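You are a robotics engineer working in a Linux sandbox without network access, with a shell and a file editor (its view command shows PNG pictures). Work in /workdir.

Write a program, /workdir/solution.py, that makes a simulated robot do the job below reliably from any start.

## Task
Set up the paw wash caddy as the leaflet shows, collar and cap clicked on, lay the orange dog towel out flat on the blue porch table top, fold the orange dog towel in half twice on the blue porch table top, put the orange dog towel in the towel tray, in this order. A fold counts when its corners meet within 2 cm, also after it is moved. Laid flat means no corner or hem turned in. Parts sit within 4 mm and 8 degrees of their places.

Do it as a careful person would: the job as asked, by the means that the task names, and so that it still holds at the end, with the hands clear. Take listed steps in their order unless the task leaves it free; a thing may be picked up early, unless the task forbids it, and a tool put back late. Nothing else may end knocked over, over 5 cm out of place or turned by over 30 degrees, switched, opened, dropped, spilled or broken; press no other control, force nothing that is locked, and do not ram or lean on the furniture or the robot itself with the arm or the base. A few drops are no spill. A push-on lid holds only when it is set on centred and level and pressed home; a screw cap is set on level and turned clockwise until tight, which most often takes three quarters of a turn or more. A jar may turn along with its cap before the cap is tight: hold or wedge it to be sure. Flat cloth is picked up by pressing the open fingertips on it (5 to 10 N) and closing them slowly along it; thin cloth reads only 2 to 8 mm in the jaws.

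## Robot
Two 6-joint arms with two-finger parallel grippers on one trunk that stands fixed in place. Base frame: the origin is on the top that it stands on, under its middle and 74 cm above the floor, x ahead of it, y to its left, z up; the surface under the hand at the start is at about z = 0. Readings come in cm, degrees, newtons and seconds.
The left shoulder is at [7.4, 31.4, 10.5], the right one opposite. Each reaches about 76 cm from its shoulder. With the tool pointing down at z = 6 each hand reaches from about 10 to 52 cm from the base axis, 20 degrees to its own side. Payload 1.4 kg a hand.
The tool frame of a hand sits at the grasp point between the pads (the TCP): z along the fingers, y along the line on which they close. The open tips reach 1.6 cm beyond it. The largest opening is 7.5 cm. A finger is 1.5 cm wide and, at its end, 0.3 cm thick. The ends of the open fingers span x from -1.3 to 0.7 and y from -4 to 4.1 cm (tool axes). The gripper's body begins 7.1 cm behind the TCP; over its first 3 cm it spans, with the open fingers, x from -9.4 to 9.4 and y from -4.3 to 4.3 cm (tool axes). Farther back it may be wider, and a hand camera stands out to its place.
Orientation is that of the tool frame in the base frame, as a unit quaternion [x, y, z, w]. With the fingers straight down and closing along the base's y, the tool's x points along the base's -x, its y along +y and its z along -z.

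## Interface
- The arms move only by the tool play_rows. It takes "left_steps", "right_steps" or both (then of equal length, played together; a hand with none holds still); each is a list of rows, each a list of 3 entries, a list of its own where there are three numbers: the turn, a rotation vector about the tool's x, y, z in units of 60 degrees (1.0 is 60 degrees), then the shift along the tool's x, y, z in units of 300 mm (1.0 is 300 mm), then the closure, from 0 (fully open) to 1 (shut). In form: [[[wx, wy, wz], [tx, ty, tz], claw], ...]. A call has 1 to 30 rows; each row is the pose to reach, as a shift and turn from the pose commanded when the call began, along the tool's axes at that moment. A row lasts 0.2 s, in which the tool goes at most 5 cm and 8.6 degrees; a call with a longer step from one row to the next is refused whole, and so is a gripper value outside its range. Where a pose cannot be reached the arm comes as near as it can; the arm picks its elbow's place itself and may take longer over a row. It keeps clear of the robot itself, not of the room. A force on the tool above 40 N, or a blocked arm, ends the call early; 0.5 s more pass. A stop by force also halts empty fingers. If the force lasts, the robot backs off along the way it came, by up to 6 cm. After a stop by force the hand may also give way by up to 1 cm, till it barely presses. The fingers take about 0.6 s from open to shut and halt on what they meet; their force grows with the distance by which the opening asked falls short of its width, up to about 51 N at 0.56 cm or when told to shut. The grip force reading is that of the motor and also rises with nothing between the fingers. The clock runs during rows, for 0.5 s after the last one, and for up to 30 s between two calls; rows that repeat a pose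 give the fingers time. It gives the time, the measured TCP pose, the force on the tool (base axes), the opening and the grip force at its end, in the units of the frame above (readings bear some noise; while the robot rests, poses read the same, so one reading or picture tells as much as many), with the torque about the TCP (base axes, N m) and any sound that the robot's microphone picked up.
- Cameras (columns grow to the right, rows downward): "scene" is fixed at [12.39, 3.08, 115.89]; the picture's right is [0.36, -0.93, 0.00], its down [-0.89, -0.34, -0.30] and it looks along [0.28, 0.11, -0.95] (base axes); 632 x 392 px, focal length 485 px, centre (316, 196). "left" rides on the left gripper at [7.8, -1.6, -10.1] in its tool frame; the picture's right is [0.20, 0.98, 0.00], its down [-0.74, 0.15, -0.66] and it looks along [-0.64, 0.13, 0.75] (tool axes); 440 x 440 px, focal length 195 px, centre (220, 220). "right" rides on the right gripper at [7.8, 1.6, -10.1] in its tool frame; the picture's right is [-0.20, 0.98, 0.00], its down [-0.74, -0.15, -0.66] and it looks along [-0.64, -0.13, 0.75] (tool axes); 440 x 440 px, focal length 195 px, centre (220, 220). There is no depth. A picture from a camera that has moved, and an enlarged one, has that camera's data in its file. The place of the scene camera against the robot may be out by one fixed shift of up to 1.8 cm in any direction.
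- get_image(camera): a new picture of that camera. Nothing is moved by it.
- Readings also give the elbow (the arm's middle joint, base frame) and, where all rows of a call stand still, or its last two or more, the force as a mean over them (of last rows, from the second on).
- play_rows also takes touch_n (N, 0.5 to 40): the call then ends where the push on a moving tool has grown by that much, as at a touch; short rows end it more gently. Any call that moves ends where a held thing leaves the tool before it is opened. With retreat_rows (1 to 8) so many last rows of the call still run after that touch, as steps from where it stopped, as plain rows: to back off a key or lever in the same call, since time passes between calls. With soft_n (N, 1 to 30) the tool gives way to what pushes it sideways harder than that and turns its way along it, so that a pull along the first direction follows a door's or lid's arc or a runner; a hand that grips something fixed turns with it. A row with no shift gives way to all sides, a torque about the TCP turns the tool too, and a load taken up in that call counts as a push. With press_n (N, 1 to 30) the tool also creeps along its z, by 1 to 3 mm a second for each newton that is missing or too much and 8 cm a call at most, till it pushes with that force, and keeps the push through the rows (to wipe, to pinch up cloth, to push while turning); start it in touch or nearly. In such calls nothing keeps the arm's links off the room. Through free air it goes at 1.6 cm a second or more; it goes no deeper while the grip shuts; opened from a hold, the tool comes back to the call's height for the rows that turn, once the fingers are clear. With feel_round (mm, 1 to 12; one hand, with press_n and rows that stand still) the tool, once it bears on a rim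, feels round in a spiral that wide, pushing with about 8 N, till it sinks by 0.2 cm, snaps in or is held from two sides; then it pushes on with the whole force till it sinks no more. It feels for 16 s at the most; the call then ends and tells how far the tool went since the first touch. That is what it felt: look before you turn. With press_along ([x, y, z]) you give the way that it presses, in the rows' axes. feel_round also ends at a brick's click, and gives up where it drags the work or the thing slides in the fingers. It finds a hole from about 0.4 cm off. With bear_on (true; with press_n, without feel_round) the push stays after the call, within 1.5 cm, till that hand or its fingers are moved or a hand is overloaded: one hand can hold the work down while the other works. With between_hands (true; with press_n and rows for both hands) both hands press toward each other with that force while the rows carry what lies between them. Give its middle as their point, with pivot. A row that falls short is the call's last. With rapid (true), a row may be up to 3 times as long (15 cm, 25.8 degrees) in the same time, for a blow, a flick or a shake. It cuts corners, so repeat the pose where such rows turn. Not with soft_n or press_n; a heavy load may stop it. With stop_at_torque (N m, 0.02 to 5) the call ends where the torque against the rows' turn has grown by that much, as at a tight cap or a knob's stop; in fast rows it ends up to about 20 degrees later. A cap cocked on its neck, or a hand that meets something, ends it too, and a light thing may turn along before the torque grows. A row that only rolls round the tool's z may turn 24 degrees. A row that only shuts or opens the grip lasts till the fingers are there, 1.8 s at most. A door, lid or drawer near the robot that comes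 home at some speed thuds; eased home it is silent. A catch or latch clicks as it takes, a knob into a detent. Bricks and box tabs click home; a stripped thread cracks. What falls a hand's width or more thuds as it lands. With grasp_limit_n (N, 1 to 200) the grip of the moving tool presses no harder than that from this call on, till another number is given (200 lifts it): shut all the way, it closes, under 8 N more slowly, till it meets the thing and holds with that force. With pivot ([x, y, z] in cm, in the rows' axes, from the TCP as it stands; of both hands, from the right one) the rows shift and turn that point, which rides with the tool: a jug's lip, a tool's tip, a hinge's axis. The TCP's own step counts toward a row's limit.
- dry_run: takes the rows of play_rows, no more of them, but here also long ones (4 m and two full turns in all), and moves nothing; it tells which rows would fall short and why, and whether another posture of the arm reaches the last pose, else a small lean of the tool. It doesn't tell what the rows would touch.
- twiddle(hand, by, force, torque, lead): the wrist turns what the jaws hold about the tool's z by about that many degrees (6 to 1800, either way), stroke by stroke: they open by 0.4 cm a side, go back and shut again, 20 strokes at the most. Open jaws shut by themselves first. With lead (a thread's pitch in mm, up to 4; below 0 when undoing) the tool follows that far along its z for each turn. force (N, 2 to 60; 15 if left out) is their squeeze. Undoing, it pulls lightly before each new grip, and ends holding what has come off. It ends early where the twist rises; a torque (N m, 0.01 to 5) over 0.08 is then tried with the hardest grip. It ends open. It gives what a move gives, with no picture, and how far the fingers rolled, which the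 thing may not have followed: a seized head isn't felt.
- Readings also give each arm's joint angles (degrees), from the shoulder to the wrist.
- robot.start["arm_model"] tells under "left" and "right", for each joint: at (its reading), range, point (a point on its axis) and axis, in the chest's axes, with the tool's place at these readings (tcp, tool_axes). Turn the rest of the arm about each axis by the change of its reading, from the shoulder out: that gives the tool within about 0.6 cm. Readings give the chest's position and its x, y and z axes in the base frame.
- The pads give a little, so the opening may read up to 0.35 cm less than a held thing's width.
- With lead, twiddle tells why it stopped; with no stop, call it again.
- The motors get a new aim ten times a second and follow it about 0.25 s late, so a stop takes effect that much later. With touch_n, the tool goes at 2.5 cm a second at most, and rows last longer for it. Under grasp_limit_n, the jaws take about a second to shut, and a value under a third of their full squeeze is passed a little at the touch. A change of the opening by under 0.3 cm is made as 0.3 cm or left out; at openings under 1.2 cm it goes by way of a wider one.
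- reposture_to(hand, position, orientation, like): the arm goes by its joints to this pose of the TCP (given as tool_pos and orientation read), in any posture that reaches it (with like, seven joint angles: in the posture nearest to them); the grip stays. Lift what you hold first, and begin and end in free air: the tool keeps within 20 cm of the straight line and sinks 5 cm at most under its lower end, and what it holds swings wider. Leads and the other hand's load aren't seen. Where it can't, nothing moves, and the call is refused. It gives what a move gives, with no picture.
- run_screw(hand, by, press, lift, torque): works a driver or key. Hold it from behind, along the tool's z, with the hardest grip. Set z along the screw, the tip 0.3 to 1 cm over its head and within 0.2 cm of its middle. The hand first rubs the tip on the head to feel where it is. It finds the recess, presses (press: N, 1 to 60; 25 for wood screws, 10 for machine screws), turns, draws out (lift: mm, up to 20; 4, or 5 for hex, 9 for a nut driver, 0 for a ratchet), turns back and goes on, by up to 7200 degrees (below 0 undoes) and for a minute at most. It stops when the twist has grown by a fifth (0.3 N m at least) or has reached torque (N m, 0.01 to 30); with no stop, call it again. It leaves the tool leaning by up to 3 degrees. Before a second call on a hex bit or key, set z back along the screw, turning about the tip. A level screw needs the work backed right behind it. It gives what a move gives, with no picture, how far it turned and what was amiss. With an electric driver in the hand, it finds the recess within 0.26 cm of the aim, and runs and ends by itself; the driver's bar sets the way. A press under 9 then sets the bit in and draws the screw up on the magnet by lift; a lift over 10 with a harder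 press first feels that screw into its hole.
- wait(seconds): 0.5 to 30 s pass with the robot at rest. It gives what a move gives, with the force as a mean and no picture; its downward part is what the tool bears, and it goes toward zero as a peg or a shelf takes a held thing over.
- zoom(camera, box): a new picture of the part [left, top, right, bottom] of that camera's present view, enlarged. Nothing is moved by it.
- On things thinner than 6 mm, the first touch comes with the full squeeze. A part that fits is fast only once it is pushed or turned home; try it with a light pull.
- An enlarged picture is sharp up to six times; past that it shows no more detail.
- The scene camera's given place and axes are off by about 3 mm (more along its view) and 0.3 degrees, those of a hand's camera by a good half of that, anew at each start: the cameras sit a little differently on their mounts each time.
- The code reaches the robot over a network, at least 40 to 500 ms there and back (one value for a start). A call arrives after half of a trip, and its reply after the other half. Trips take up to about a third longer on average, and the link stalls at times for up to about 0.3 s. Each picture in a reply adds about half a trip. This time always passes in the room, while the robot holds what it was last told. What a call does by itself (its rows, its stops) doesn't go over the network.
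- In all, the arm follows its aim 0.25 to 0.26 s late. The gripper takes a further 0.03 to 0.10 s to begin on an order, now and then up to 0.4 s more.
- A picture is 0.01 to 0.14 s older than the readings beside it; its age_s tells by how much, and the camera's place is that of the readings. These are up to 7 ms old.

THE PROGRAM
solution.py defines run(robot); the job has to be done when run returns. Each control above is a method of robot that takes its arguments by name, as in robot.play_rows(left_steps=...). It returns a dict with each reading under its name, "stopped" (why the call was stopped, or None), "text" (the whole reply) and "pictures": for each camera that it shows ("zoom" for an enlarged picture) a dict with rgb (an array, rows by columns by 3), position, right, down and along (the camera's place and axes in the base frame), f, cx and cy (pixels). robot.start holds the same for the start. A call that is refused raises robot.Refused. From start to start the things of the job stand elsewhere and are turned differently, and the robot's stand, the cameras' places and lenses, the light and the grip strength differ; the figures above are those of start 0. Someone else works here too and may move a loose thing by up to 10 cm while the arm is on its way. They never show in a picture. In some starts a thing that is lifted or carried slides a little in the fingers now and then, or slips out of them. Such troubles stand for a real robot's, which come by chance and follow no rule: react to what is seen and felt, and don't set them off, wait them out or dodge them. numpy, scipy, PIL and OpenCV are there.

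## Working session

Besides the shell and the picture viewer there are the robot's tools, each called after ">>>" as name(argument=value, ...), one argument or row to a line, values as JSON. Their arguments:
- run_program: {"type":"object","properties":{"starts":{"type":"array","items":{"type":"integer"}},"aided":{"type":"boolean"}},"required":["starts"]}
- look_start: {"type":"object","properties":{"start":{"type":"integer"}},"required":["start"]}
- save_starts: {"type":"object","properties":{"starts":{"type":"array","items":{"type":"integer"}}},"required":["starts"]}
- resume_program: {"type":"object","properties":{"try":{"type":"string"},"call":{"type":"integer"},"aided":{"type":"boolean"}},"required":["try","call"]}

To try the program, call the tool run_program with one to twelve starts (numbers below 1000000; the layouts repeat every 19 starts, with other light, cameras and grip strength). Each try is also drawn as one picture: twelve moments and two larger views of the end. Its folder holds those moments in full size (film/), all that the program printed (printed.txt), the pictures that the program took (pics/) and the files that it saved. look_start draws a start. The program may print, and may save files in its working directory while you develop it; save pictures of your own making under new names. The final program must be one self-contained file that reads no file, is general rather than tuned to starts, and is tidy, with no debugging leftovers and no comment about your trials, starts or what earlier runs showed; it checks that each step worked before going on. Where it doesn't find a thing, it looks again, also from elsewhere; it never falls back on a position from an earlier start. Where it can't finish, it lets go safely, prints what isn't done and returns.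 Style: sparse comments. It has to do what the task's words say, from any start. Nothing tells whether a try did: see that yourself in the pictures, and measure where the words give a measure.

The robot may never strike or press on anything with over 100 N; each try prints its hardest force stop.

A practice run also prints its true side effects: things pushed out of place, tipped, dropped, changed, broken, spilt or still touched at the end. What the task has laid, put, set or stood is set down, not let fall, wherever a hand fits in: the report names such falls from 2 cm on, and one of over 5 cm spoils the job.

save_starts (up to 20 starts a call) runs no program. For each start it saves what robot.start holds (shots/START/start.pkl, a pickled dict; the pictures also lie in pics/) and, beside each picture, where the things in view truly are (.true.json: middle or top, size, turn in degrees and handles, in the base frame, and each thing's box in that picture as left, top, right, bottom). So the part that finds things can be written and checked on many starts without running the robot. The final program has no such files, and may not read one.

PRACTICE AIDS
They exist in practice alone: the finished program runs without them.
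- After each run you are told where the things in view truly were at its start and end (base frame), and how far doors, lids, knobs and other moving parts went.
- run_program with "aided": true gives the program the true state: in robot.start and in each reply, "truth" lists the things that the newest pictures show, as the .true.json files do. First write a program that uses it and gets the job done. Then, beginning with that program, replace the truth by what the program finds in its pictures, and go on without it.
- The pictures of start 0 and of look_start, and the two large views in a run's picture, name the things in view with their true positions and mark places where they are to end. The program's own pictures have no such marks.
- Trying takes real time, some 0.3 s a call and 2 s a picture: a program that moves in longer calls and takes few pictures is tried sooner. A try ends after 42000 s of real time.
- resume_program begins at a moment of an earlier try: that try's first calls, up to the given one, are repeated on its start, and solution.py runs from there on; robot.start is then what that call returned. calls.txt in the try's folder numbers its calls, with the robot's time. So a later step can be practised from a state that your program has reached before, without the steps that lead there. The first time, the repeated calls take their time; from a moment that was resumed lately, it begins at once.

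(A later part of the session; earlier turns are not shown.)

```bash
cd /workdir && cat lab/fold.py && cat src/r_fold.py
```

```text
class TimeUp(BaseException):
    pass


def close_up(w, arm, p, name, side=None):
    try:
        if side is None:
            w.look_down_on(arm, p)
        else:
            for yaw in side + vec(0, -15, 15, -30):
                q = arm.ik(hand_pose(p - 9 * toward(yaw) + 7 * UP, yaw, 28))
                if q is not None:
                    break
            w.travel(arm, q, 0)
        v = w.look(arm, p + UP, 7)
        dbg_img('close_' + name, v.rgb)
        dbg_save('close_' + name, (v.rgb, v.T, v.f, v.c, np.array(truth('dog towel')['own_corners']), w.tables.get(arm.side)))
    except Failed as why:
        dbg('no close-up', why)


def spread_of(pairs=None):
    c = np.array(truth('dog towel')['own_corners'])[:, :2]
    d = np.linalg.norm(c[:, None] - c, axis=2)
    return d.max() if pairs is None else np.sort(d, 1)[:, 1].max()


class Lab(Folder):
    def see_towel(self, layers=1, area=TOWEL_AREA):
        if layers == 1 and _time.time() - _STATE['t0'] > LIMIT:
            raise TimeUp
        return super().see_towel(layers, area)


def cycle(w, P):
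    sheet = w.spread()
    dbg('PARAMS', P); dbg_state(w, 'flat'); dbg_keep(w, 'flat')
    aims = w.fold_across(sheet.corners())
    sheet = w.see_towel(2); dbg_state(w, 'half'); dbg_keep(w, 'half'); dbg('verdict', w.is_true(sheet, aims, 2, 0))
    dbg('AIMS', np.array(aims).round(2).tolist())
    if P.get('close', 1):
        for arm, p in zip(w.arms, aims):
            close_up(w, arm, p, 'half_' + arm.side)
        w.park(w.arms, TOWEL_AREA)
    if spread_of(2) > 3.3 or sheet.corners() is None:
        return
    aims = w.step(w.fold_along, sheet, 2)
    sheet = w.see_towel(4); dbg_state(w, 'quarter'); dbg_keep(w, 'quarter'); dbg('verdict', w.is_true(sheet, aims, 4, 0))
    dbg('AIMS', np.array(aims).round(2).tolist())
    if P.get('close', 1):
        close_up(w, w.right, aims[0], 'quarter_top'); close_up(w, w.right, aims[0], 'quarter_side', 80)
    if spread_of() > 3.3 or sheet.corners() is None or not P['stow']:
        return
    w.step(w.stow, sheet, 4)
    dbg('verdict', w.is_stowed()); dbg_state(w, 'tray')
    close_up(w, w.right, dbg_corners().mean(0), 'tray_top')


def run(robot):
    w = Lab(robot)
    rng = np.random.default_rng(int(abs(np.sum(robot.start['pictures']['scene']['position'])) * 1000) + SEED)
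    try:
        w.ready_left(); w.assemble(); w.ready_right(); dbg_keep(w, 'both'); w.choose_place()
        while True:
            P = draw(rng)
            try:
                cycle(w, P)
            except Failed as why:
                dbg('FAILED cycle', why)
    except TimeUp:
        dbg('time up')
    except Exception:
        import traceback; dbg('STOPPED', traceback.format_exc()); print('stopped')
    give_up(w)
# How far from the hem and from the side the cloth is pinned, the slant to the hem, the opening, the hand's tilt,
# the push, and the least that the cloth reads in the jaws.
Scoop = collections.namedtuple('Scoop', 'depth inset slant span tilt force least')
SCOOPS = {1: Scoop(2.65, 3.4, 0, 3.9, 8, 11, 0.2), 2: Scoop(3.0, 4.5, 0, 4.2, 8, 6, 0.33), 4: Scoop(4.6, 0, 33, 5.8, 13, 10, 0.66)}
# The free fingertip's way, as distance beyond the hem and added tilt: it rises as it meets the hem, which then climbs it.
STROKES = {1: [(0.75, 1), (0.3, 1), (-0.05, -6), (-0.05, -14), (-0.4, -22), (-0.75, -24), (-1.1, -22), (-9, -16), (-9, -8)],
           2: [(0.7, 2), (0.15, 4), (-0.4, 6), (-0.9, 8), (-1.4, 10), (-1.95, 12), (-2.5, 14), (-9, 16), (-9, 16)],
           4: [(0.7, 2), (0.15, 3), (-0.25, -4), (-0.6, -11), (-1.0, -16), (-1.5, -16), (-2.1, -10), (-2.7, -3), (-3.5, 1), (-9, 2), (-9, 4)]}
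# The second fold shifts the layers against each other; the first one allows for half of that.
SHIFT, SKEW = (0.7, 0.8), (1.4, 1.0)
HAUL, DOWN = (6, 11.5), [(11.5, 11.8), (7, 8.8), (4, 5.8), (2, 3.8), (0, 1.1)]
BACK, END_Y, TRAY_TILT, TRAIL = 30, 2, 24, 28
TAUT, STUB = 0.2, 1.5
OVER = (1.3, 1.05)
# The second fold's way, as distance from the far end and height: up over the strip, then down.
RISE, FALL = [(33, 7.9), (26, 14.4), (18, 17.4), (12, 14.9)], [(7, 11.2), (3, 7.2), (1, 4.4)]
INTO_TRAY = [(18, 22), (16, 19), (10.5, 15.5), (5, 10), (1.5, 5.5), (0, 2.6)]
# By the number of layers: how far a hem may lie within the outline, and how far beyond the corner aimed at.
LEDGE, BEYOND = {2: 3.5, 4: 7.0}, {2: 3.0, 4: 3.5}
TRAY_AREA = grid((20, 56), (-48, -24), 6, 2.0)


class Folder(Spreader):
    """Folds the flat towel, near hem onto far hem and left end onto right end, and puts it away."""

    def sight_corner(self, arm, guess, a, b, layers, slack=2.5):
        """The corner whose hems run along about a and b, as a camera has it, or None."""
        size = vec(-8 - slack, 8 + slack)
        sheet = Sheet(guess[0] + size, guess[1] + size)
        sheet.red = ((sheet.X - guess) @ a > 0) & ((sheet.X - guess) @ b > 0)
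        e = self.cloth_view(arm, guess + 2 * (a + b), 4 + slack)
        rim = sheet.add(e, layers).rim[sheet.sure]
        rim = rim[np.linalg.norm(rim - guess, axis=1) < slack]
        seen = sheet.corner(rim[np.argmin(rim @ (a + b))], a, b) if len(rim) else None
        dbg('corner', arm and arm.side, guess[:2], None if seen is None else (seen - guess)[:2], 'tip', arm and self.tip(arm))  #DBG
        dbg_corner(e.view, sheet, seen, 0.3 * layers, arm)  #DBG
        return seen

    def refine(self, arm, guess, *how):
        seen = self.sight_corner(arm, guess, *how)
        return guess if seen is None else seen

    def take_hem(self, corners, inward, along, layers):
        """Scoops up a hem beside its corners. Gives how the hands are turned, and each hold as its distances from the hems."""
        depth, inset, slant, span, tilt, force, least = SCOOPS[layers]
        ways = {arm: inward * np.cos(np.radians(slant)) + along[arm] * np.sin(np.radians(slant)) for arm in corners}
        turns = {}
        for arm, c in corners.items():
            options = self.stances(arm, c + inset * along[arm] + (depth - span / 2) * ways[arm], -ways[arm], tilt, 0 if slant else 20)
            if not options:
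                raise Failed(f'the {arm.side} hand cannot reach the hem')
            turns[arm] = options[0][1]

        def grasps():
            return {arm: (c + depth * ways[arm] + inset * along[arm], turns[arm], -ways[arm]) for arm, c in corners.items()}

        self.hover(grasps(), span, 2.5 if layers == 1 else 7)
        for arm, c in corners.items():
            for camera in (arm, None):
                corners[arm] = self.sight_corner(camera, c, inward, along[arm], layers)
                if corners[arm] is not None:
                    break
            else:
                raise Failed('the corner of the towel is not where it was')
        self.poise(grasps(), span, 1.5 + layers * LAYER)
        pressed = {arm: p - corners[arm] for arm, p in self.pin(grasps(), span, force, 0.3 * layers).items()}
        dbg('holds', *[np.array([inward, along[arm]]) @ p for arm, p in pressed.items()])  #DBG
        strokes = {arm: np.array([(span, 0)] + [(np.clip(p @ ways[arm] + d, 0, span), more) for d, more in STROKES[layers]])
                   for arm, p in pressed.items()}
        self.sweep(grasps(), strokes, 0.3 * layers, least)
        self.snap('shut', corners)  #DBG
        dbg_state(self, 'shut', False)  #DBG
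        return turns, {arm: (p @ inward, p @ along[arm]) for arm, p in pressed.items()}

    def drop_hem(self, arms, way, layers):
        """Lets a held hem fall that way; the fingers leave the cloth before the hand moves aside."""
        span, turns = min(OPEN, SCOOPS[layers].span + 0.6), {arm: arm.pose()[:3, :3] for arm in arms}
        self.snap('down', arms)  #DBG
        dbg_state(self, 'down', False)  #DBG
        self.play({arm: [arm.aim] * 2 for arm in arms}, {arm: 1 - (0.8 + 0.4 * layers) / OPEN for arm in arms})
        dbg('release tilt', *[np.degrees(np.arcsin(-R[:, 2] @ way)) for R in turns.values()])  #DBG
        if min(-R[:, 2] @ way for R in turns.values()) > 0.55:
            self.lead_through({arm: [self.tip(arm) + d * way + z * UP for d, z in ((1.5, 0.3), (span, 1.0))] for arm in arms}, turns, 1.0)
        else:
            self.glide({arm: [self.leaning(arm, self.tip(arm) + d * way + z * UP, turns[arm]) for d, z in ((0.3, 0.7), (span / 2, 1.5))]
                        for arm in arms}, 0.8, span * vec(0.5, 0.7, 0.85, 1))
        self.lead_through({arm: [self.tip(arm) + z * UP for z in (3, 8)] for arm in arms}, turns, 2.0)

    def place_tips(self, goals, turns, speed=1.0):
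        """Brings the tips to these points and makes up for what they fall short."""
        aims = dict(goals)
        for attempt in range(2):
            self.lead_through({arm: [p] for arm, p in aims.items()}, turns, speed)
            off = {arm: goals[arm] - self.tip(arm) for arm in goals}
            dbg('placed', *off.values())  #DBG
            if max(np.linalg.norm(d[:2]) for d in off.values()) < 0.3:
                break
            aims = {arm: aims[arm] + 0.6 * np.clip(off[arm], -1, 1) for arm in goals}

    @staticmethod
    def axes(C):
        """The ways from the near side to the far one, and from the right end to the left one."""
        v = unit(C[0] + C[1] - C[2] - C[3])
        return np.cross(v, UP), v

    def fold_across(self, C):
        """Lifts the near hem till the far one has slid within easy reach, and lays it on that. Gives the corners aimed at."""
        left, right = self.arms
        u, v = self.axes(C)
        along = {arm: -arm.out * v for arm in self.arms}
        turns, holds = self.take_hem({left: C[0], right: C[3]}, u, along, 1)
        half = (np.linalg.norm(C[0] - C[3]) - holds[left][1] - holds[right][1]) / 2 + TAUT
        middle = (self.tip(left) + self.tip(right)) / 2 * [1, 1, 0]
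        anchor = self.home - HAUL[0] * ALONG
        self.lead_through({arm: [c + arm.out * half * v for c in (middle + 3 * UP, anchor + HAUL[1] * UP)] for arm in self.arms}, turns, 2.0)
        far = {arm: anchor + 19 * u + arm.out * LONG / 2 * v for arm in self.arms}

        def look(slack):
            for arm in self.arms:
                far[arm] = self.refine(arm, far[arm], -u, along[arm], 1, slack)

        def route(steps):
            return {arm: [far[arm] + (SKEW[arm is right] - STUB - d) * u + holds[arm][1] * along[arm]
                          + (h + SKEW[arm is right] * d / 24) * UP - SHIFT[arm is right] * (1 - d / 24) * v for d, h in steps]
                    for arm in self.arms}

        look(6.0)
        self.lead_through(route(DOWN[:2]), turns, 1.5)
        look(2.5)
        turns = {arm: about(v, SCOOPS[1].tilt + 10) @ turns[arm] for arm in self.arms}
        self.lead_through(route(DOWN[2:-1]), turns, 1.5)
        look(1.5)
        self.snap('mid', self.arms)  #DBG
        self.place_tips({arm: p[0] for arm, p in route(DOWN[-1:]).items()}, turns)
        self.drop_hem(self.arms, u, 1)
        return far[left], far[right]

    def fold_along(self, C):
        """Draws the strip to the left till the left hand reaches its right end, and lays the left end on that.
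        Gives the corner aimed at."""
        arm = self.left
        u, v = self.axes(C)
        turns, holds = self.take_hem({arm: C[1]}, -v, {arm: -u}, 2)
        a, b = holds[arm]
        start, slide = self.tip(arm) * [1, 1, 0], max(2.5, END_Y - C[2, 1])
        inward = min(0.0, self.outline('caddy')[:, 0].min() - 4.5 - C[1, 0]) * ALONG
        self.lead_through({arm: [start + 2 * v + 2 * UP, start + slide * v + inward + 3 * UP]}, turns, 2.0)
        guess = C[2] + slide * v
        end = self.sight_corner(None, guess, v, -u, 2, 6) if self.in_plain_view(guess + grid((-6, 2), (-2, 6), 2)) else None
        if end is None:
            self.look_down_on(self.right, guess)
            end = self.sight_corner(self.right, guess, v, -u, 2, 6)
            self.park([self.right], TOWEL_AREA)
        if end is None:
            raise Failed('the end of the towel is not where it was')
        dbg_state(self, 'drag', False)  #DBG
        line = (self.tip(arm) - end + b * u) * [1, 1, 0]
        dbg('a', a, 'a_eff', LONG - np.linalg.norm(line), 'b', b, arm.opening)  #DBG
        turns = {arm: about(UP, heading(line) - heading(v)) @ turns[arm]}
        u, v = np.cross(unit(line), UP), unit(line)

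        def route(steps):
            return {arm: [end + (a + d - OVER[1]) * v - (b + OVER[0]) * u + h * UP for d, h in steps]}

        self.lead_through(route(RISE), turns, 2.0)
        end = self.refine(arm, end, v, -u, 2)
        turns = {arm: about(u, SCOOPS[2].tilt + BACK) @ turns[arm]}
        self.lead_through(route(RISE[-1:] + FALL[:2]), turns, 1.5)
        end = self.refine(arm, end, v, -u, 2, 1.5)
        self.lead_through(route(FALL[2:]), turns, 1.5)
        self.place_tips({arm: route([(0, 1.9)])[arm][0]}, turns)
        self.drop_hem([arm], -v, 2)
        return [end]

    def stow(self, C):
        """Takes the folded towel by its four corners, turns it a quarter and lays it down into the tray."""
        arm = self.right
        if self.moved('tray'):
            self.fence_tray()
        u, v = self.axes(C)
        turns, holds = self.take_hem({arm: C[2]}, v, {arm: -u}, 4)
        (a, b), p, R = holds[arm], self.tip(arm) * [1, 1, 0], turns[arm]
        tray = self.place('tray')
        swing = wrap(heading(tray[:3, 0] * np.sign(tray[0, 0])) - heading(v))
        S, trail, way = about(UP, swing), about(UP, TRAIL) @ v, about(UP, SCOOPS[4].slant) @ v
        goal = tray[:3, 3] * [1, 1, 0] + S @ ((a - LONG / 4) * v + (SHORT / 4 - b) * u)
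        here, there = p + 8 * trail + 25 * UP, goal + INTO_TRAY[0][0] * S @ trail + 25 * UP
        self.lead_through({arm: [p + 5 * UP, p + 2 * trail + 13 * UP, here]}, turns, 1.5)
        dbg_state(self, 'hang', False); dbg('opening', arm.opening)  #DBG
        self.carry({arm: [self.leaning(arm, here + t * (there - here), about(UP, t * swing) @ R) for t in (0.25, 0.5, 0.75, 1)]}, 2.0)
        self.lead_through({arm: [goal + d * S @ trail + h * UP for d, h in INTO_TRAY]},
                          {arm: S @ about(square_to(way), TRAY_TILT) @ R}, 1.2)
        dbg('opening', arm.opening)  #DBG
        self.drop_hem([arm], -S @ way, 4)

    def is_stowed(self):
        sheet = self.see_towel(4, TRAY_AREA)
        inside = np.abs(apply(inv(self.place('tray')), sheet.rim)[:, :2]) < Tray.half
        dbg('stowed?', inside.all(1).mean(), sheet.area, sheet.box()[:, :2].round(1).tolist())  #DBG
        return inside.all(1).mean() > 0.9 and sheet.area < 1.3 * LONG * SHORT / 4

    def is_true(self, sheet, aims, layers, leeway):
        """Tells if a fold came out true: no hem lies far within the outline, and none far beyond the corners aimed at."""
        if not sheet.is_folded(LONG * 2 / layers, SHORT / 2):
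            return False
        beyond = max(np.linalg.norm(sheet.corners() - p, axis=1).min() for p in aims)
        dbg('true?', layers, *[min(sheet.corners() - p, key=np.linalg.norm)[:2] for p in aims], 'beyond', round(beyond, 2), 'ledge', round(sheet.ledge(), 2))  #DBG
        return beyond < BEYOND[layers] + leeway and sheet.ledge() < LEDGE[layers] + leeway

    def step(self, move, sheet, layers):
        """Makes a move on the folded towel, again if that was missed and the towel still lies as it did."""
        ledge = sheet.ledge()
        for attempt in range(4):
            try:
                return move(sheet.corners())
            except Failed as why:
                print('Folding the towel goes on after this:', why)
                dbg('FAILED', why)  #DBG
            sheet = self.see_towel(layers)
            dbg_state(self, 'again')  #DBG
            if not sheet.is_folded(LONG * 2 / layers, SHORT / 2) or sheet.ledge() > max(ledge + 0.3, LEDGE[layers]):
                break
        raise Failed('the fold has come undone')

    def fold_and_stow(self, sheet, leeway):
        aims = self.fold_across(sheet.corners())
        sheet = self.see_towel(2)
        dbg_state(self, 'half'); dbg_keep(self, 'half')  #DBG
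        if not self.is_true(sheet, aims, 2, leeway):
            raise Failed('the corners of the first fold do not meet')
        self.done.append(STEPS[2])
        aims = self.step(self.fold_along, sheet, 2)
        sheet = self.see_towel(4)
        dbg_state(self, 'quarter'); dbg_keep(self, 'quarter'); dbg_stack(self, 'quarter')  #DBG
        if not self.is_true(sheet, aims, 4, leeway):
            raise Failed('the corners of the second fold do not meet')
        self.done.append(STEPS[3])
        self.step(self.stow, sheet, 4)
        stowed = self.is_stowed()
        dbg_state(self, 'tray'); dbg_stack(self, 'tray')  #DBG
        if not stowed:
            raise Failed('the towel does not lie folded in the tray')
        self.done.append(STEPS[4])

    def put_towel_away(self):
        """Takes the towel through its steps; where one has not worked, it is laid flat again."""
        self.choose_place()
        for attempt in range(10):
            del self.done[1:]
            sheet = self.spread()
            self.done.append(STEPS[1])
            dbg_state(self, 'flat'); dbg_keep(self, 'flat')  #DBG
            try:
                return self.fold_and_stow(sheet, 0.15 * max(0, attempt - 3))
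            except Failed as why:
                print('Folding the towel begins again after this:', why)
                dbg('FAILED', why)  #DBG
        raise Failed('the towel did not stay folded')
```

>>> run_program(
  starts=[124,125,126,127,128,129,130,131,115,213,211,200],
  aided=true,
)

```text
start 124: the program ran to its end; ended at 147 s after 123 calls; force stops 0; side effects: none; picture: runs/136_start124/film.png
truly, at the start (base frame, cm): paw washer middle [32.6, 27.6, 4.1], turned -110.0 degrees; paw soap middle [30.5, 18.6, 5.0], turned -151.0 degrees; paw balm stick middle [43.9, 9.7, 3.8], turned 4.0 degrees; mud brush middle [23.3, 20.6, 3.5], turned 19.0 degrees; bristle liner middle [31.7, 37.0, 4.5], turned 178.0 degrees; splash collar middle [43.8, 45.5, 1.4], turned -131.0 degrees; balm cap middle [28.9, 42.9, 1.1], turned -38.0 degrees; orange dog towel middle [46.2, 2.2, 2.3], its own corners [[49.8, 0.7, 0.3], [54.5, 10.8, 0.3], [49.2, 4.8, 5.5], [42.4, -12.4, 0.3]], 25% lying open; blue porch table top top [57.5, 0.0, 0.0], turned -180.0 degrees; tray top [40.0, -35.0, 0.4], turned -90.0 degrees; towel tray middle [40.0, -35.0, 1.5], turned -90.0 degrees; paw wash caddy middle [50.0, 29.5, 1.5], turned -90.0 degrees; leaflet middle [74.1, 32.7, 13.3], turned -99.0 degrees
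truly, at the end (base frame, cm): paw washer middle [52.8, 32.9, 4.6], turned -93.0 degrees; paw soap middle [30.5, 18.6, 5.0], turned -151.0 degrees; paw balm stick middle [43.9, 9.7, 3.8], turned 4.0 degrees; mud brush middle [23.3, 20.6, 3.5], turned 19.0 degrees; bristle liner middle [24.3, 54.0, 4.5], turned -146.0 degrees; splash collar middle [43.8, 45.5, 1.4], turned -131.0 degrees; balm cap middle [28.9, 42.9, 1.1], turned -38.0 degrees; orange dog towel middle [46.2, 2.2, 2.3], its own corners [[49.8, 0.7, 0.3], [54.5, 10.8, 0.3], [49.2, 4.8, 5.5], [42.4, -12.4, 0.3]], 25% lying open; blue porch table top top [57.5, 0.0, 0.0], turned -180.0 degrees; tray top [40.0, -35.0, 0.4], turned -90.0 degrees; towel tray middle [40.0, -35.0, 1.5], turned -90.0 degrees; paw wash caddy middle [50.0, 29.5, 1.5], turned -90.0 degrees
Fitting the liner goes on after this: the left hand cannot reach [56. 34. 19.]
Fitting the liner goes on after this: a place is out of reach of the left hand
Fitting the liner goes on after this: a place is out of reach of the left hand
Fitting the liner goes on after this: a place is out of reach of the left hand
Fitting the liner goes on after this: a place is out of reach of the left hand
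Fitting the liner goes on after this: a place is out of reach of the left hand
Fitting the liner goes on after this: a place is out of reach of the left hand
stopped

start 125: the program ran to its end; ended at 1419 s after 792 calls; force stops 0; side effects: none; picture: runs/136_start125/film.png
truly, at the start (base frame, cm): paw washer middle [41.4, 15.8, 4.1], turned -104.0 degrees; paw soap middle [28.0, 37.0, 5.0], turned -48.0 degrees; paw balm stick middle [30.8, 8.4, 3.8], turned -162.0 degrees; mud brush middle [30.3, 44.5, 3.5], turned 147.0 degrees; bristle liner middle [24.3, 27.3, 4.5], turned -81.0 degrees; splash collar middle [50.2, 50.4, 1.4], turned -28.0 degrees; balm cap middle [26.8, 19.2, 1.1], turned 136.0 degrees; orange dog towel middle [48.2, -3.1, 2.2], its own corners [[52.0, -6.0, 0.3], [58.7, 4.5, 0.3], [52.3, -2.2, 3.8], [43.6, -17.4, 0.3]], 27% lying open; blue porch table top top [57.5, 0.0, 0.0], turned -180.0 degrees; tray top [40.0, -35.0, 0.4], turned -90.0 degrees; towel tray middle [40.0, -35.0, 1.5], turned -90.0 degrees; paw wash caddy middle [50.0, 29.5, 1.5], turned -90.0 degrees
truly, at the end (base frame, cm): paw washer middle [53.2, 33.0, 4.6], turned -83.0 degrees; paw soap middle [54.2, 25.2, 5.5], turned -92.0 degrees; paw balm stick middle [46.2, 25.1, 4.3], turned -126.0 degrees; mud brush middle [45.3, 32.7, 4.0], turned 121.0 degrees; bristle liner middle [53.2, 33.1, 5.4], turned -115.0 degrees; splash collar middle [53.2, 33.0, 8.9], turned -46.0 degrees; balm cap middle [46.2, 25.1, 7.5], turned 146.0 degrees; orange dog towel middle [30.4, 10.4, 1.3], its own corners [[36.8, 1.2, 0.3], [36.8, 0.9, 0.9], [37.0, 0.4, 1.6], [37.7, 1.0, 1.8]], 27% lying open; blue porch table top top [57.5, 0.0,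 0.0], turned -180.0 degrees; paw wash caddy middle [50.0, 29.5, 1.5], turned -90.0 degrees; towel tray middle [40.0, -35.0, 1.5], turned -90.0 degrees
Fitting the cap goes on after this: a part was moved
Spreading the towel goes on after this: the fingers missed the towel
Spreading the towel goes on after this: the fingers missed the towel
Spreading the towel goes on after this: the fingers missed the towel
Spreading the towel goes on after this: the fingers missed the towel
Spreading the towel goes on after this: the fingers missed the towel
Spreading the towel goes on after this: the fingers missed the towel
Spreading the towel goes on after this: the fingers missed the towel
Spreading the towel goes on after this: the fingers missed the towel
Spreading the towel goes on after this: the fingers missed the towel
Spreading the towel goes on after this: the fingers missed the towel
Spreading the towel goes on after this: the fingers missed the towel
Spreading the towel goes on after this: the fingers missed the towel

start 126: the program ran to its end; ended at 1419 s after 724 calls; force stops 0; side effects: none; picture: runs/136_start126/film.png
truly, at the start (base frame, cm): paw washer middle [32.3, 5.9, 4.1], turned 176.0 degrees; paw soap middle [25.3, 29.3, 5.0], turned 2.0 degrees; paw balm stick middle [34.9, 15.8, 3.8], turned -2.0 degrees; mud brush middle [31.0, 33.1, 3.5], turned 152.0 degrees; bristle liner middle [37.9, 29.0, 4.5], turned -98.0 degrees; splash collar middle [44.6, 49.1, 1.4], turned -167.0 degrees; balm cap middle [35.0, 52.1, 1.1], turned 51.0 degrees; orange dog towel middle [42.3, -0.8, 2.2], its own corners [[48.3, -0.3, 0.3], [51.7, 8.2, 0.3], [46.1, 0.0, 6.0], [32.0, -15.2, 2.3]], 26% lying open; blue porch table top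 top [57.5, 0.0, 0.0], turned -180.0 degrees; tray top [40.0, -35.0, 0.4], turned -90.0 degrees; towel tray middle [40.0, -35.0, 1.5], turned -90.0 degrees; paw wash caddy middle [50.0, 29.5, 1.5], turned -90.0 degrees
truly, at the end (base frame, cm): paw washer middle [53.1, 32.8, 4.6], turned -138.0 degrees; paw soap middle [53.9, 25.3, 5.5], turned -42.0 degrees; paw balm stick middle [46.0, 25.1, 4.3], turned 18.0 degrees; mud brush middle [45.3, 32.8, 4.0], turned 138.0 degrees; bristle liner middle [53.1, 32.8, 5.4], turned -113.0 degrees; splash collar middle [53.1, 32.8, 8.9], turned 170.0 degrees; balm cap middle [46.0, 25.1, 7.5], turned 6.0 degrees; orange dog towel middle [40.9, 0.4, 1.4], its own corners [[44.5, 2.0, 0.3], [48.2, 0.3, 0.3], [26.4, -15.9, 0.4], [38.6, -11.1, 0.5]], 40% lying open; blue porch table top top [57.5, 0.0, 0.0], turned -180.0 degrees; tray top [40.0, -35.0, 0.4], turned -90.0 degrees; towel tray middle [40.0, -35.0, 1.5], turned -90.0 degrees; paw wash caddy middle [50.0, 29.5, 1.5], turned -90.0 degrees
Spreading the towel goes on after this: the fingers missed the towel
Spreading the towel goes on after this: the fingers missed the towel
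Spreading the towel goes on after this: the fingers missed the towel

start 127: the program ran to its end; ended at 1206 s after 638 calls; force stops 0; side effects: none; picture: runs/136_start127/film.png
truly, at the start (base frame, cm): paw washer middle [35.0, 18.2, 4.1], turned -166.0 degrees; paw soap middle [34.2, 9.9, 5.0], turned 145.0 degrees; paw balm stick middle [25.1, 20.5, 3.8], turned -127.0 degrees; mud brush middle [39.0, 36.3, 3.5], turned 163.0 degrees; bristle liner middle [32.5, 31.2, 4.5], turned 99.0 degrees; splash collar middle [31.5, 44.2, 1.4], turned -4.0 degrees; balm cap middle [32.3, 52.9, 1.1], turned -130.0 degrees; orange dog towel middle [40.1, -4.9, 2.1], its own corners [[45.3, -5.2, 0.3], [49.5, 2.1, 0.3], [46.1, -5.8, 2.7], [35.3, -22.7, 0.3]], 29% lying open; blue porch table top top [57.5, 0.0, 0.0], turned -180.0 degrees; tray top [40.0, -35.0, 0.4], turned -90.0 degrees; towel tray middle [40.0, -35.0, 1.5], turned -90.0 degrees; paw wash caddy middle [50.0, 29.5, 1.5], turned -90.0 degrees
truly, at the end (base frame, cm): paw washer middle [53.3, 32.6, 4.6], turned -98.0 degrees; paw soap middle [54.3, 25.1, 5.5], turned 174.0 degrees; paw balm stick middle [46.4, 25.0, 4.3], turned -129.0 degrees; mud brush middle [45.4, 32.7, 4.0], turned 157.0 degrees; bristle liner middle [53.3, 32.5, 5.4], turned 102.0 degrees; splash collar middle [53.3, 32.6, 8.9], turned -29.0 degrees; balm cap middle [46.4, 25.0, 7.5], turned -178.0 degrees; orange dog towel middle [32.5, 2.7, 0.7], its own corners [[47.8, 10.7, 0.3], [25.7, 27.0, 0.3], [46.3, -3.2, 0.3], [26.1, -21.4, 0.5]], 63% lying open; blue porch table top top [57.5, 0.0, 0.0], turned -180.0 degrees; tray top [40.0, -35.0, 0.4], turned -90.0 degrees; towel tray middle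 [40.0, -35.0, 1.5], turned -90.0 degrees; paw wash caddy middle [50.2, 29.5, 1.5], turned -89.0 degrees
Spreading the towel goes on after this: the fingers missed the towel
Spreading the towel goes on after this: the fingers missed the towel

start 128: the program ran to its end; ended at 1287 s after 708 calls; force stops 0; side effects: none; picture: runs/136_start128/film.png
truly, at the start (base frame, cm): paw washer middle [35.6, 12.6, 4.1], turned 131.0 degrees; paw soap middle [24.9, 20.2, 5.0], turned 24.0 degrees; paw balm stick middle [31.7, 34.7, 3.8], turned 56.0 degrees; mud brush middle [27.9, 42.5, 3.5], turned 9.0 degrees; bristle liner middle [31.2, 25.2, 4.5], turned -180.0 degrees; splash collar middle [38.6, 48.0, 1.4], turned 14.0 degrees; balm cap middle [36.8, 21.0, 1.1], turned -3.0 degrees; orange dog towel middle [40.8, -1.5, 2.4], its own corners [[45.6, -3.1, 0.3], [50.4, 7.3, 0.3], [44.4, 0.3, 6.7], [34.9, -17.8, 2.0]], 24% lying open; blue porch table top top [57.5, 0.0, 0.0], turned -180.0 degrees; tray top [40.0, -35.0, 0.4], turned -90.0 degrees; towel tray middle [40.0, -35.0, 1.5], turned -90.0 degrees; paw wash caddy middle [50.0, 29.5, 1.5], turned -90.0 degrees
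truly, at the end (base frame, cm): paw washer middle [53.3, 32.8, 4.6], turned 153.0 degrees; paw soap middle [54.3, 25.3, 5.5], turned 16.0 degrees; paw balm stick middle [46.3, 25.0, 4.3], turned 45.0 degrees; mud brush middle [45.5, 32.7, 4.0], turned -17.0 degrees; bristle liner middle [53.4, 32.9, 5.4], turned 175.0 degrees; splash collar middle [53.3, 32.8, 8.9], turned 29.0 degrees; balm cap middle [46.3, 25.0, 7.5], turned 16.0 degrees; orange dog towel middle [36.9, -1.3, 0.5], its own corners [[23.2, 18.3, 0.7], [49.5, 19.3, 0.3], [43.1, -21.6, 0.3], [23.8, -21.7, 0.5]], 86% lying open; blue porch table top top [57.5, 0.0, 0.0], turned -180.0 degrees; tray top [40.0, -35.0, 0.4], turned -90.0 degrees; towel tray middle [40.0, -35.0, 1.5], turned -90.0 degrees; paw wash caddy middle [50.2, 29.5, 1.5], turned -89.0 degrees
Spreading the towel goes on after this: the fingers missed the towel
Spreading the towel goes on after this: the fingers missed the towel
Spreading the towel goes on after this: the fingers missed the towel

start 129: the program ran to its end; ended at 184 s after 126 calls; force stops 0; side effects: none; picture: runs/136_start129/film.png
truly, at the start (base frame, cm): paw washer middle [45.7, 15.4, 4.1], turned -65.0 degrees; paw soap middle [27.4, 25.9, 5.0], turned -28.0 degrees; paw balm stick middle [31.8, 35.3, 3.8], turned -84.0 degrees; mud brush middle [36.7, 50.0, 3.5], turned -19.0 degrees; bristle liner middle [37.2, 35.2, 4.5], turned -96.0 degrees; splash collar middle [27.7, 50.8, 1.4], turned 16.0 degrees; balm cap middle [33.3, 18.8, 1.1], turned 70.0 degrees; orange dog towel middle [45.4, -6.2, 2.0], its own corners [[48.1, -9.2, 0.3], [58.0, -3.4, 0.3], [50.1, -19.7, 0.3], [29.3, -14.8, 0.5]], 38% lying open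; blue porch table top top [57.5, 0.0, 0.0], turned -180.0 degrees; tray top [40.0, -35.0, 0.4], turned -90.0 degrees; towel tray middle [40.0, -35.0, 1.5], turned -90.0 degrees; paw wash caddy middle [50.0, 29.5, 1.5], turned -90.0 degrees
truly, at the end (base frame, cm): paw washer middle [52.8, 32.7, 4.6], turned -42.0 degrees; paw balm stick middle [31.8, 35.3, 3.8], turned -84.0 degrees; mud brush middle [36.7, 50.0, 3.5], turned -19.0 degrees; bristle liner middle [39.8, 13.9, 4.5], turned -130.0 degrees; splash collar middle [27.7, 50.8, 1.4], turned 16.0 degrees; orange dog towel middle [45.4, -6.2, 2.0], its own corners [[48.1, -9.2, 0.3], [58.0, -3.4, 0.3], [50.1, -19.7, 0.3], [29.3, -14.8, 0.5]], 38% lying open; blue porch table top top [57.5, 0.0, 0.0], turned -180.0 degrees; tray top [40.0, -35.0, 0.4], turned -90.0 degrees; paw wash caddy middle [50.0, 29.5, 1.5], turned -90.0 degrees; towel tray middle [40.0, -35.0, 1.5], turned -90.0 degrees; leaflet middle [77.2, 31.1, 13.3], turned -79.0 degrees
Fitting the liner goes on after this: the left hand cannot reach [54. 33. 20.]
Fitting the liner goes on after this: a place is out of reach of the left hand
Fitting the liner goes on after this: a place is out of reach of the left hand
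Fitting the liner goes on after this: a place is out of reach of the left hand
Fitting the liner goes on after this: a place is out of reach of the left hand
Fitting the liner goes on after this: a place is out of reach of the left hand
Fitting the liner goes on after this: a place is out of reach of the left hand
stopped

start 130: the program ran to its end; ended at 1326 s after 710 calls; force stops 0; side effects: none; picture: runs/136_start130/film.png
truly, at the start (base frame, cm): paw washer middle [30.3, 20.0, 4.1], turned 67.0 degrees; paw soap middle [27.6, 36.8, 5.0], turned -40.0 degrees; paw balm stick middle [37.8, 28.5, 3.8], turned -23.0 degrees; mud brush middle [31.1, 53.1, 3.5], turned -59.0 degrees; bristle liner middle [37.7, 34.7, 4.5], turned -111.0 degrees; splash collar middle [45.2, 48.1, 1.4], turned -128.0 degrees; balm cap middle [27.7, 43.5, 1.1], turned -32.0 degrees; orange dog towel middle [36.2, -3.3, 2.3], its own corners [[39.1, -7.5, 0.3], [49.7, -2.4, 0.3], [40.7, -5.4, 5.9], [19.2, -12.7, 0.3]], 27% lying open; blue porch table top top [57.5, 0.0, 0.0], turned -180.0 degrees; tray top [40.0, -35.0, 0.4], turned -90.0 degrees; towel tray middle [40.0, -35.0, 1.5], turned -90.0 degrees; paw wash caddy middle [50.0, 29.5, 1.5], turned -90.0 degrees
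truly, at the end (base frame, cm): paw washer middle [53.5, 32.6, 4.6], turned 94.0 degrees; paw soap middle [54.5, 25.1, 5.5], turned -92.0 degrees; paw balm stick middle [46.6, 24.8, 4.3], turned -25.0 degrees; mud brush middle [45.8, 32.4, 4.0], turned -98.0 degrees; bristle liner middle [53.4, 32.5, 5.4], turned -145.0 degrees; splash collar middle [53.5, 32.6, 8.9], turned -149.0 degrees; balm cap middle [46.6, 24.8, 7.5], turned -72.0 degrees; orange dog towel middle [37.5, -1.3, 0.5], its own corners [[44.4, 15.6, 0.9], [24.3, 19.4, 0.5], [24.2, -21.6, 0.3], [46.1, -22.1, 0.3]], 88% lying open; blue porch table top top [57.5, 0.0, 0.0], turned -180.0 degrees; tray top [40.0, -35.0, 0.4], turned -90.0 degrees; towel tray middle [40.0, -35.0, 1.5], turned -90.0 degrees; paw wash caddy middle [50.4, 29.3, 1.5], turned -89.0 degrees
Fitting the cap goes on after this: a part was moved
Fitting the cap goes on after this: the place for the cap is not where it was
Fitting the cap goes on after this: the place for the cap is not where it was
Fitting the cap goes on after this: the cap does not go in
Spreading the towel goes on after this: the fingers missed the towel
Spreading the towel goes on after this: the fingers missed the towel
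Spreading the towel goes on after this: the fingers missed the towel
Spreading the towel goes on after this: the fingers missed the towel
Spreading the towel goes on after this: the fingers missed the towel

start 131: the program ran to its end; ended at 1587 s after 739 calls; force stops 0; side effects: none; picture: runs/136_start131/film.png
truly, at the start (base frame, cm): paw washer middle [47.3, 14.7, 4.1], turned -106.0 degrees; paw soap middle [22.6, 24.4, 5.0], turned -88.0 degrees; paw balm stick middle [27.7, 11.1, 3.8], turned -162.0 degrees; mud brush middle [29.0, 33.8, 3.5], turned -119.0 degrees; bristle liner middle [30.5, 26.0, 4.5], turned 25.0 degrees; splash collar middle [36.8, 48.6, 1.4], turned -166.0 degrees; balm cap middle [37.5, 13.2, 1.1], turned -142.0 degrees; orange dog towel middle [40.9, -4.5, 2.3], its own corners [[44.7, -7.5, 0.3], [53.1, 0.5, 0.3], [43.8, -4.0, 6.4], [29.0, -17.9, 0.8]], 24% lying open; blue porch table top top [57.5, 0.0, 0.0], turned -180.0 degrees; tray top [40.0, -35.0, 0.4], turned -90.0 degrees; towel tray middle [40.0, -35.0, 1.5], turned -90.0 degrees; paw wash caddy middle [50.0, 29.5, 1.5], turned -90.0 degrees; leaflet middle [79.7, 24.8, 13.3], turned -100.0 degrees
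truly, at the end (base frame, cm): paw washer middle [53.2, 32.6, 4.6], turned -80.0 degrees; paw soap middle [54.2, 25.1, 5.5], turned -146.0 degrees; paw balm stick middle [46.2, 25.0, 4.3], turned -126.0 degrees; mud brush middle [45.3, 32.8, 4.0], turned -145.0 degrees; bristle liner middle [53.2, 32.5, 5.4], turned 0.0 degrees; splash collar middle [53.2, 32.6, 8.9], turned 166.0 degrees; balm cap middle [46.2, 25.0, 7.5], turned -121.0 degrees; orange dog towel middle [31.3, 1.8, 1.0], its own corners [[27.5, -19.5, 0.3], [41.2, -15.3, 0.7], [40.0, 15.6, 0.3], [40.9, 16.0, 0.8]], 50% lying open; blue porch table top top [57.5, 0.0, 0.0], turned -180.0 degrees; tray top [40.0, -35.0, 0.4], turned -90.0 degrees; towel tray middle [40.0, -35.0, 1.5], turned -90.0 degrees; paw wash caddy middle [50.0, 29.5, 1.5], turned -90.0 degrees
Spreading the towel goes on after this: the fingers missed the towel
Spreading the towel goes on after this: the fingers missed the towel
Spreading the towel goes on after this: the fingers missed the towel
Spreading the towel goes on after this: the fingers missed the towel
Spreading the towel goes on after this: the fingers missed the towel

start 115: the program ran to its end; ended at 1599 s after 769 calls; force stops 0; side effects: none; picture: runs/136_start115/film.png
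truly, at the start (base frame, cm): paw washer middle [35.4, 25.7, 4.1], turned -41.0 degrees; paw soap middle [37.3, 17.8, 5.0], turned -82.0 degrees; paw balm stick middle [24.9, 28.3, 3.8], turned 156.0 degrees; mud brush middle [42.4, 42.4, 3.5], turned 105.0 degrees; bristle liner middle [32.1, 35.5, 4.5], turned -106.0 degrees; splash collar middle [28.6, 49.1, 1.4], turned -148.0 degrees; balm cap middle [42.7, 52.8, 1.1], turned -133.0 degrees; orange dog towel middle [42.1, -5.3, 2.3], its own corners [[46.0, -7.9, 0.3], [51.5, 2.0, 0.3], [47.5, -4.9, 6.5], [37.0, -19.8, 0.5]], 25% lying open; blue porch table top top [57.5, 0.0, 0.0], turned -180.0 degrees; tray top [40.0, -35.0, 0.4], turned -90.0 degrees; towel tray middle [40.0, -35.0, 1.5], turned -90.0 degrees; paw wash caddy middle [50.0, 29.5, 1.5], turned -90.0 degrees
truly, at the end (base frame, cm): paw washer middle [53.1, 32.9, 4.6], turned 4.0 degrees; paw soap middle [54.1, 25.3, 5.5], turned -66.0 degrees; paw balm stick middle [46.1, 25.1, 4.3], turned 117.0 degrees; mud brush middle [45.2, 32.8, 4.0], turned 90.0 degrees; bristle liner middle [53.0, 32.9, 5.4], turned -127.0 degrees; splash collar middle [53.1, 32.9, 8.9], turned 173.0 degrees; balm cap middle [46.1, 25.1, 7.5], turned -173.0 degrees; orange dog towel middle [41.6, -33.7, 1.8], its own corners [[33.5, -41.5, 2.5], [32.9, -40.3, 1.8], [32.6, -40.3, 1.1], [33.3, -40.1, 0.7]], 26% lying open; blue porch table top top [57.5, 0.0, 0.0], turned -180.0 degrees; tray top [40.0, -35.0, 0.4], turned -90.0 degrees; towel tray middle [40.0, -35.0, 1.5], turned -90.0 degrees; paw wash caddy middle [50.0, 29.5, 1.5], turned -90.0 degrees; leaflet middle [72.4, 24.0, 13.3], turned -96.0 degrees
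Spreading the towel goes on after this: the towel slipped out of the fingers

start 213: the program ran to its end; ended at 1366 s after 754 calls; force stops 0; side effects: none; picture: runs/136_start213/film.png
truly, at the start (base frame, cm): paw washer middle [32.0, 25.2, 4.1], turned -89.0 degrees; paw soap middle [32.0, 7.6, 5.0], turned -179.0 degrees; paw balm stick middle [43.2, 9.4, 3.8], turned -41.0 degrees; mud brush middle [32.2, 38.1, 3.5], turned -168.0 degrees; bristle liner middle [34.8, 32.0, 4.5], turned 176.0 degrees; splash collar middle [45.3, 48.6, 1.4], turned -81.0 degrees; balm cap middle [38.2, 41.3, 1.1], turned 52.0 degrees; orange dog towel middle [47.0, 2.2, 2.3], its own corners [[51.4, -0.2, 0.3], [57.6, 9.7, 0.3], [50.7, 2.9, 4.2], [37.4, -12.6, 2.9]], 27% lying open; blue porch table top top [57.5, 0.0, 0.0], turned -180.0 degrees; tray top [40.0, -35.0, 0.4], turned -90.0 degrees; towel tray middle [40.0, -35.0, 1.5], turned -90.0 degrees; paw wash caddy middle [50.0, 29.5, 1.5], turned -90.0 degrees; leaflet middle [72.4, 21.9, 13.3], turned -89.0 degrees
truly, at the end (base frame, cm): paw washer middle [53.1, 33.0, 4.6], turned -126.0 degrees; paw soap middle [54.1, 25.2, 5.5], turned -145.0 degrees; paw balm stick middle [45.9, 25.1, 4.3], turned -9.0 degrees; mud brush middle [45.3, 32.7, 4.0], turned 178.0 degrees; bristle liner middle [53.2, 33.0, 5.4], turned 175.0 degrees; splash collar middle [53.1, 33.0, 8.9], turned -102.0 degrees; balm cap middle [45.9, 25.1, 7.5], turned 30.0 degrees; orange dog towel middle [38.8, -1.8, 0.3], its own corners [[25.2, 17.5, 0.5], [52.3, 19.4, 0.5], [52.3, -21.3, 0.3], [24.7, -22.8, 0.3]], 98% lying open; blue porch table top top [57.5, 0.0, 0.0], turned -180.0 degrees; tray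 top [40.0, -35.0, 0.4], turned -90.0 degrees; paw wash caddy middle [50.0, 29.5, 1.5], turned -90.0 degrees; towel tray middle [40.0, -35.0, 1.5], turned -90.0 degrees; leaflet middle [72.4, 21.9, 13.3], turned -89.0 degrees
Spreading the towel goes on after this: the fingers missed the towel
Spreading the towel goes on after this: the fingers missed the towel
Spreading the towel goes on after this: the fingers missed the towel

start 211: the program ran to its end; ended at 1376 s after 740 calls; force stops 0; side effects: none; picture: runs/136_start211/film.png
truly, at the start (base frame, cm): paw washer middle [25.9, 12.1, 4.1], turned 2.0 degrees; paw soap middle [31.5, 32.7, 5.0], turned 131.0 degrees; paw balm stick middle [37.3, 16.5, 3.8], turned 30.0 degrees; mud brush middle [45.9, 17.1, 3.5], turned 145.0 degrees; bristle liner middle [24.3, 31.6, 4.5], turned 85.0 degrees; splash collar middle [53.5, 45.2, 1.4], turned 125.0 degrees; balm cap middle [40.5, 58.3, 1.1], turned -74.0 degrees; orange dog towel middle [39.3, -4.0, 2.3], its own corners [[42.2, -6.6, 0.4], [51.3, -1.4, 0.3], [44.8, -5.9, 2.0], [25.8, -17.2, 1.2]], 27% lying open; blue porch table top top [57.5, 0.0, 0.0], turned -180.0 degrees; tray top [40.0, -35.0, 0.4], turned -90.0 degrees; towel tray middle [40.0, -35.0, 1.5], turned -90.0 degrees; paw wash caddy middle [50.0, 29.5, 1.5], turned -90.0 degrees
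truly, at the end (base frame, cm): paw washer middle [53.1, 32.7, 4.6], turned 47.0 degrees; paw soap middle [54.1, 25.2, 5.5], turned 118.0 degrees; paw balm stick middle [46.1, 25.3, 4.3], turned 45.0 degrees; mud brush middle [45.4, 32.8, 4.0], turned 166.0 degrees; bristle liner middle [53.0, 32.6, 5.4], turned 43.0 degrees; splash collar middle [53.1, 32.7, 8.9], turned 108.0 degrees; balm cap middle [46.1, 25.3, 7.5], turned -119.0 degrees; orange dog towel middle [40.4, -1.9, 0.5], its own corners [[52.3, 19.3, 0.4], [26.1, 17.6, 0.3], [29.2, -24.0, 0.8], [48.9, -17.9, 0.3]], 92% lying open; blue porch table top top [57.5, 0.0, 0.0], turned -180.0 degrees; tray top [40.1, -35.3, 0.4], turned -89.0 degrees; paw wash caddy middle [50.0, 29.5, 1.5], turned -90.0 degrees; towel tray middle [40.1, -35.3, 1.5], turned -89.0 degrees; leaflet middle [81.0, 24.6, 13.3], turned -97.0 degrees
Spreading the towel goes on after this: the fingers missed the towel
Spreading the towel goes on after this: the fingers missed the towel
Spreading the towel goes on after this: the fingers missed the towel

start 200: the program ran to its end; ended at 1372 s after 765 calls; force stops 0; side effects: none; picture: runs/136_start200/film.png
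truly, at the start (base frame, cm): paw washer middle [32.6, 27.6, 4.1], turned -110.0 degrees; paw soap middle [30.5, 18.6, 5.0], turned -151.0 degrees; paw balm stick middle [43.9, 9.7, 3.8], turned 4.0 degrees; mud brush middle [23.3, 20.6, 3.5], turned 19.0 degrees; bristle liner middle [31.7, 37.0, 4.5], turned 178.0 degrees; splash collar middle [43.8, 45.5, 1.4], turned -131.0 degrees; balm cap middle [28.9, 42.9, 1.1], turned -38.0 degrees; orange dog towel middle [46.2, 2.2, 2.3], its own corners [[49.8, 0.7, 0.3], [54.5, 10.8, 0.3], [49.2, 4.8, 5.5], [42.4, -12.4, 0.3]], 25% lying open; blue porch table top top [57.5, 0.0, 0.0], turned -180.0 degrees; tray top [40.0, -35.0, 0.4], turned -90.0 degrees; towel tray middle [40.0, -35.0, 1.5], turned -90.0 degrees; paw wash caddy middle [50.0, 29.5, 1.5], turned -90.0 degrees; leaflet middle [74.1, 32.7, 13.3], turned -99.0 degrees
truly, at the end (base frame, cm): paw washer middle [53.3, 32.8, 4.6], turned -101.0 degrees; paw soap middle [54.3, 25.2, 5.5], turned -110.0 degrees; paw balm stick middle [46.3, 25.1, 4.3], turned 65.0 degrees; mud brush middle [45.3, 32.7, 4.0], turned 13.0 degrees; bristle liner middle [53.3, 32.8, 5.4], turned 165.0 degrees; splash collar middle [53.3, 32.8, 8.9], turned -152.0 degrees; balm cap middle [46.3, 25.1, 7.5], turned -75.0 degrees; orange dog towel middle [31.0, 1.5, 0.7], its own corners [[45.2, -11.4, 0.3], [28.1, -22.6, 0.4], [42.1, 15.2, 0.3], [26.1, 25.0, 0.3]], 57% lying open; blue porch table top top [57.5, 0.0, 0.0], turned -180.0 degrees; tray top [40.0, -35.0, 0.4], turned -90.0 degrees; towel tray middle [40.0, -35.0, 1.5], turned -90.0 degrees; paw wash caddy middle [50.1, 29.5, 1.5], turned -90.0 degrees
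Spreading the towel goes on after this: the fingers missed the towel
Spreading the towel goes on after this: the fingers missed the towel
Spreading the towel goes on after this: the fingers missed the towel
```

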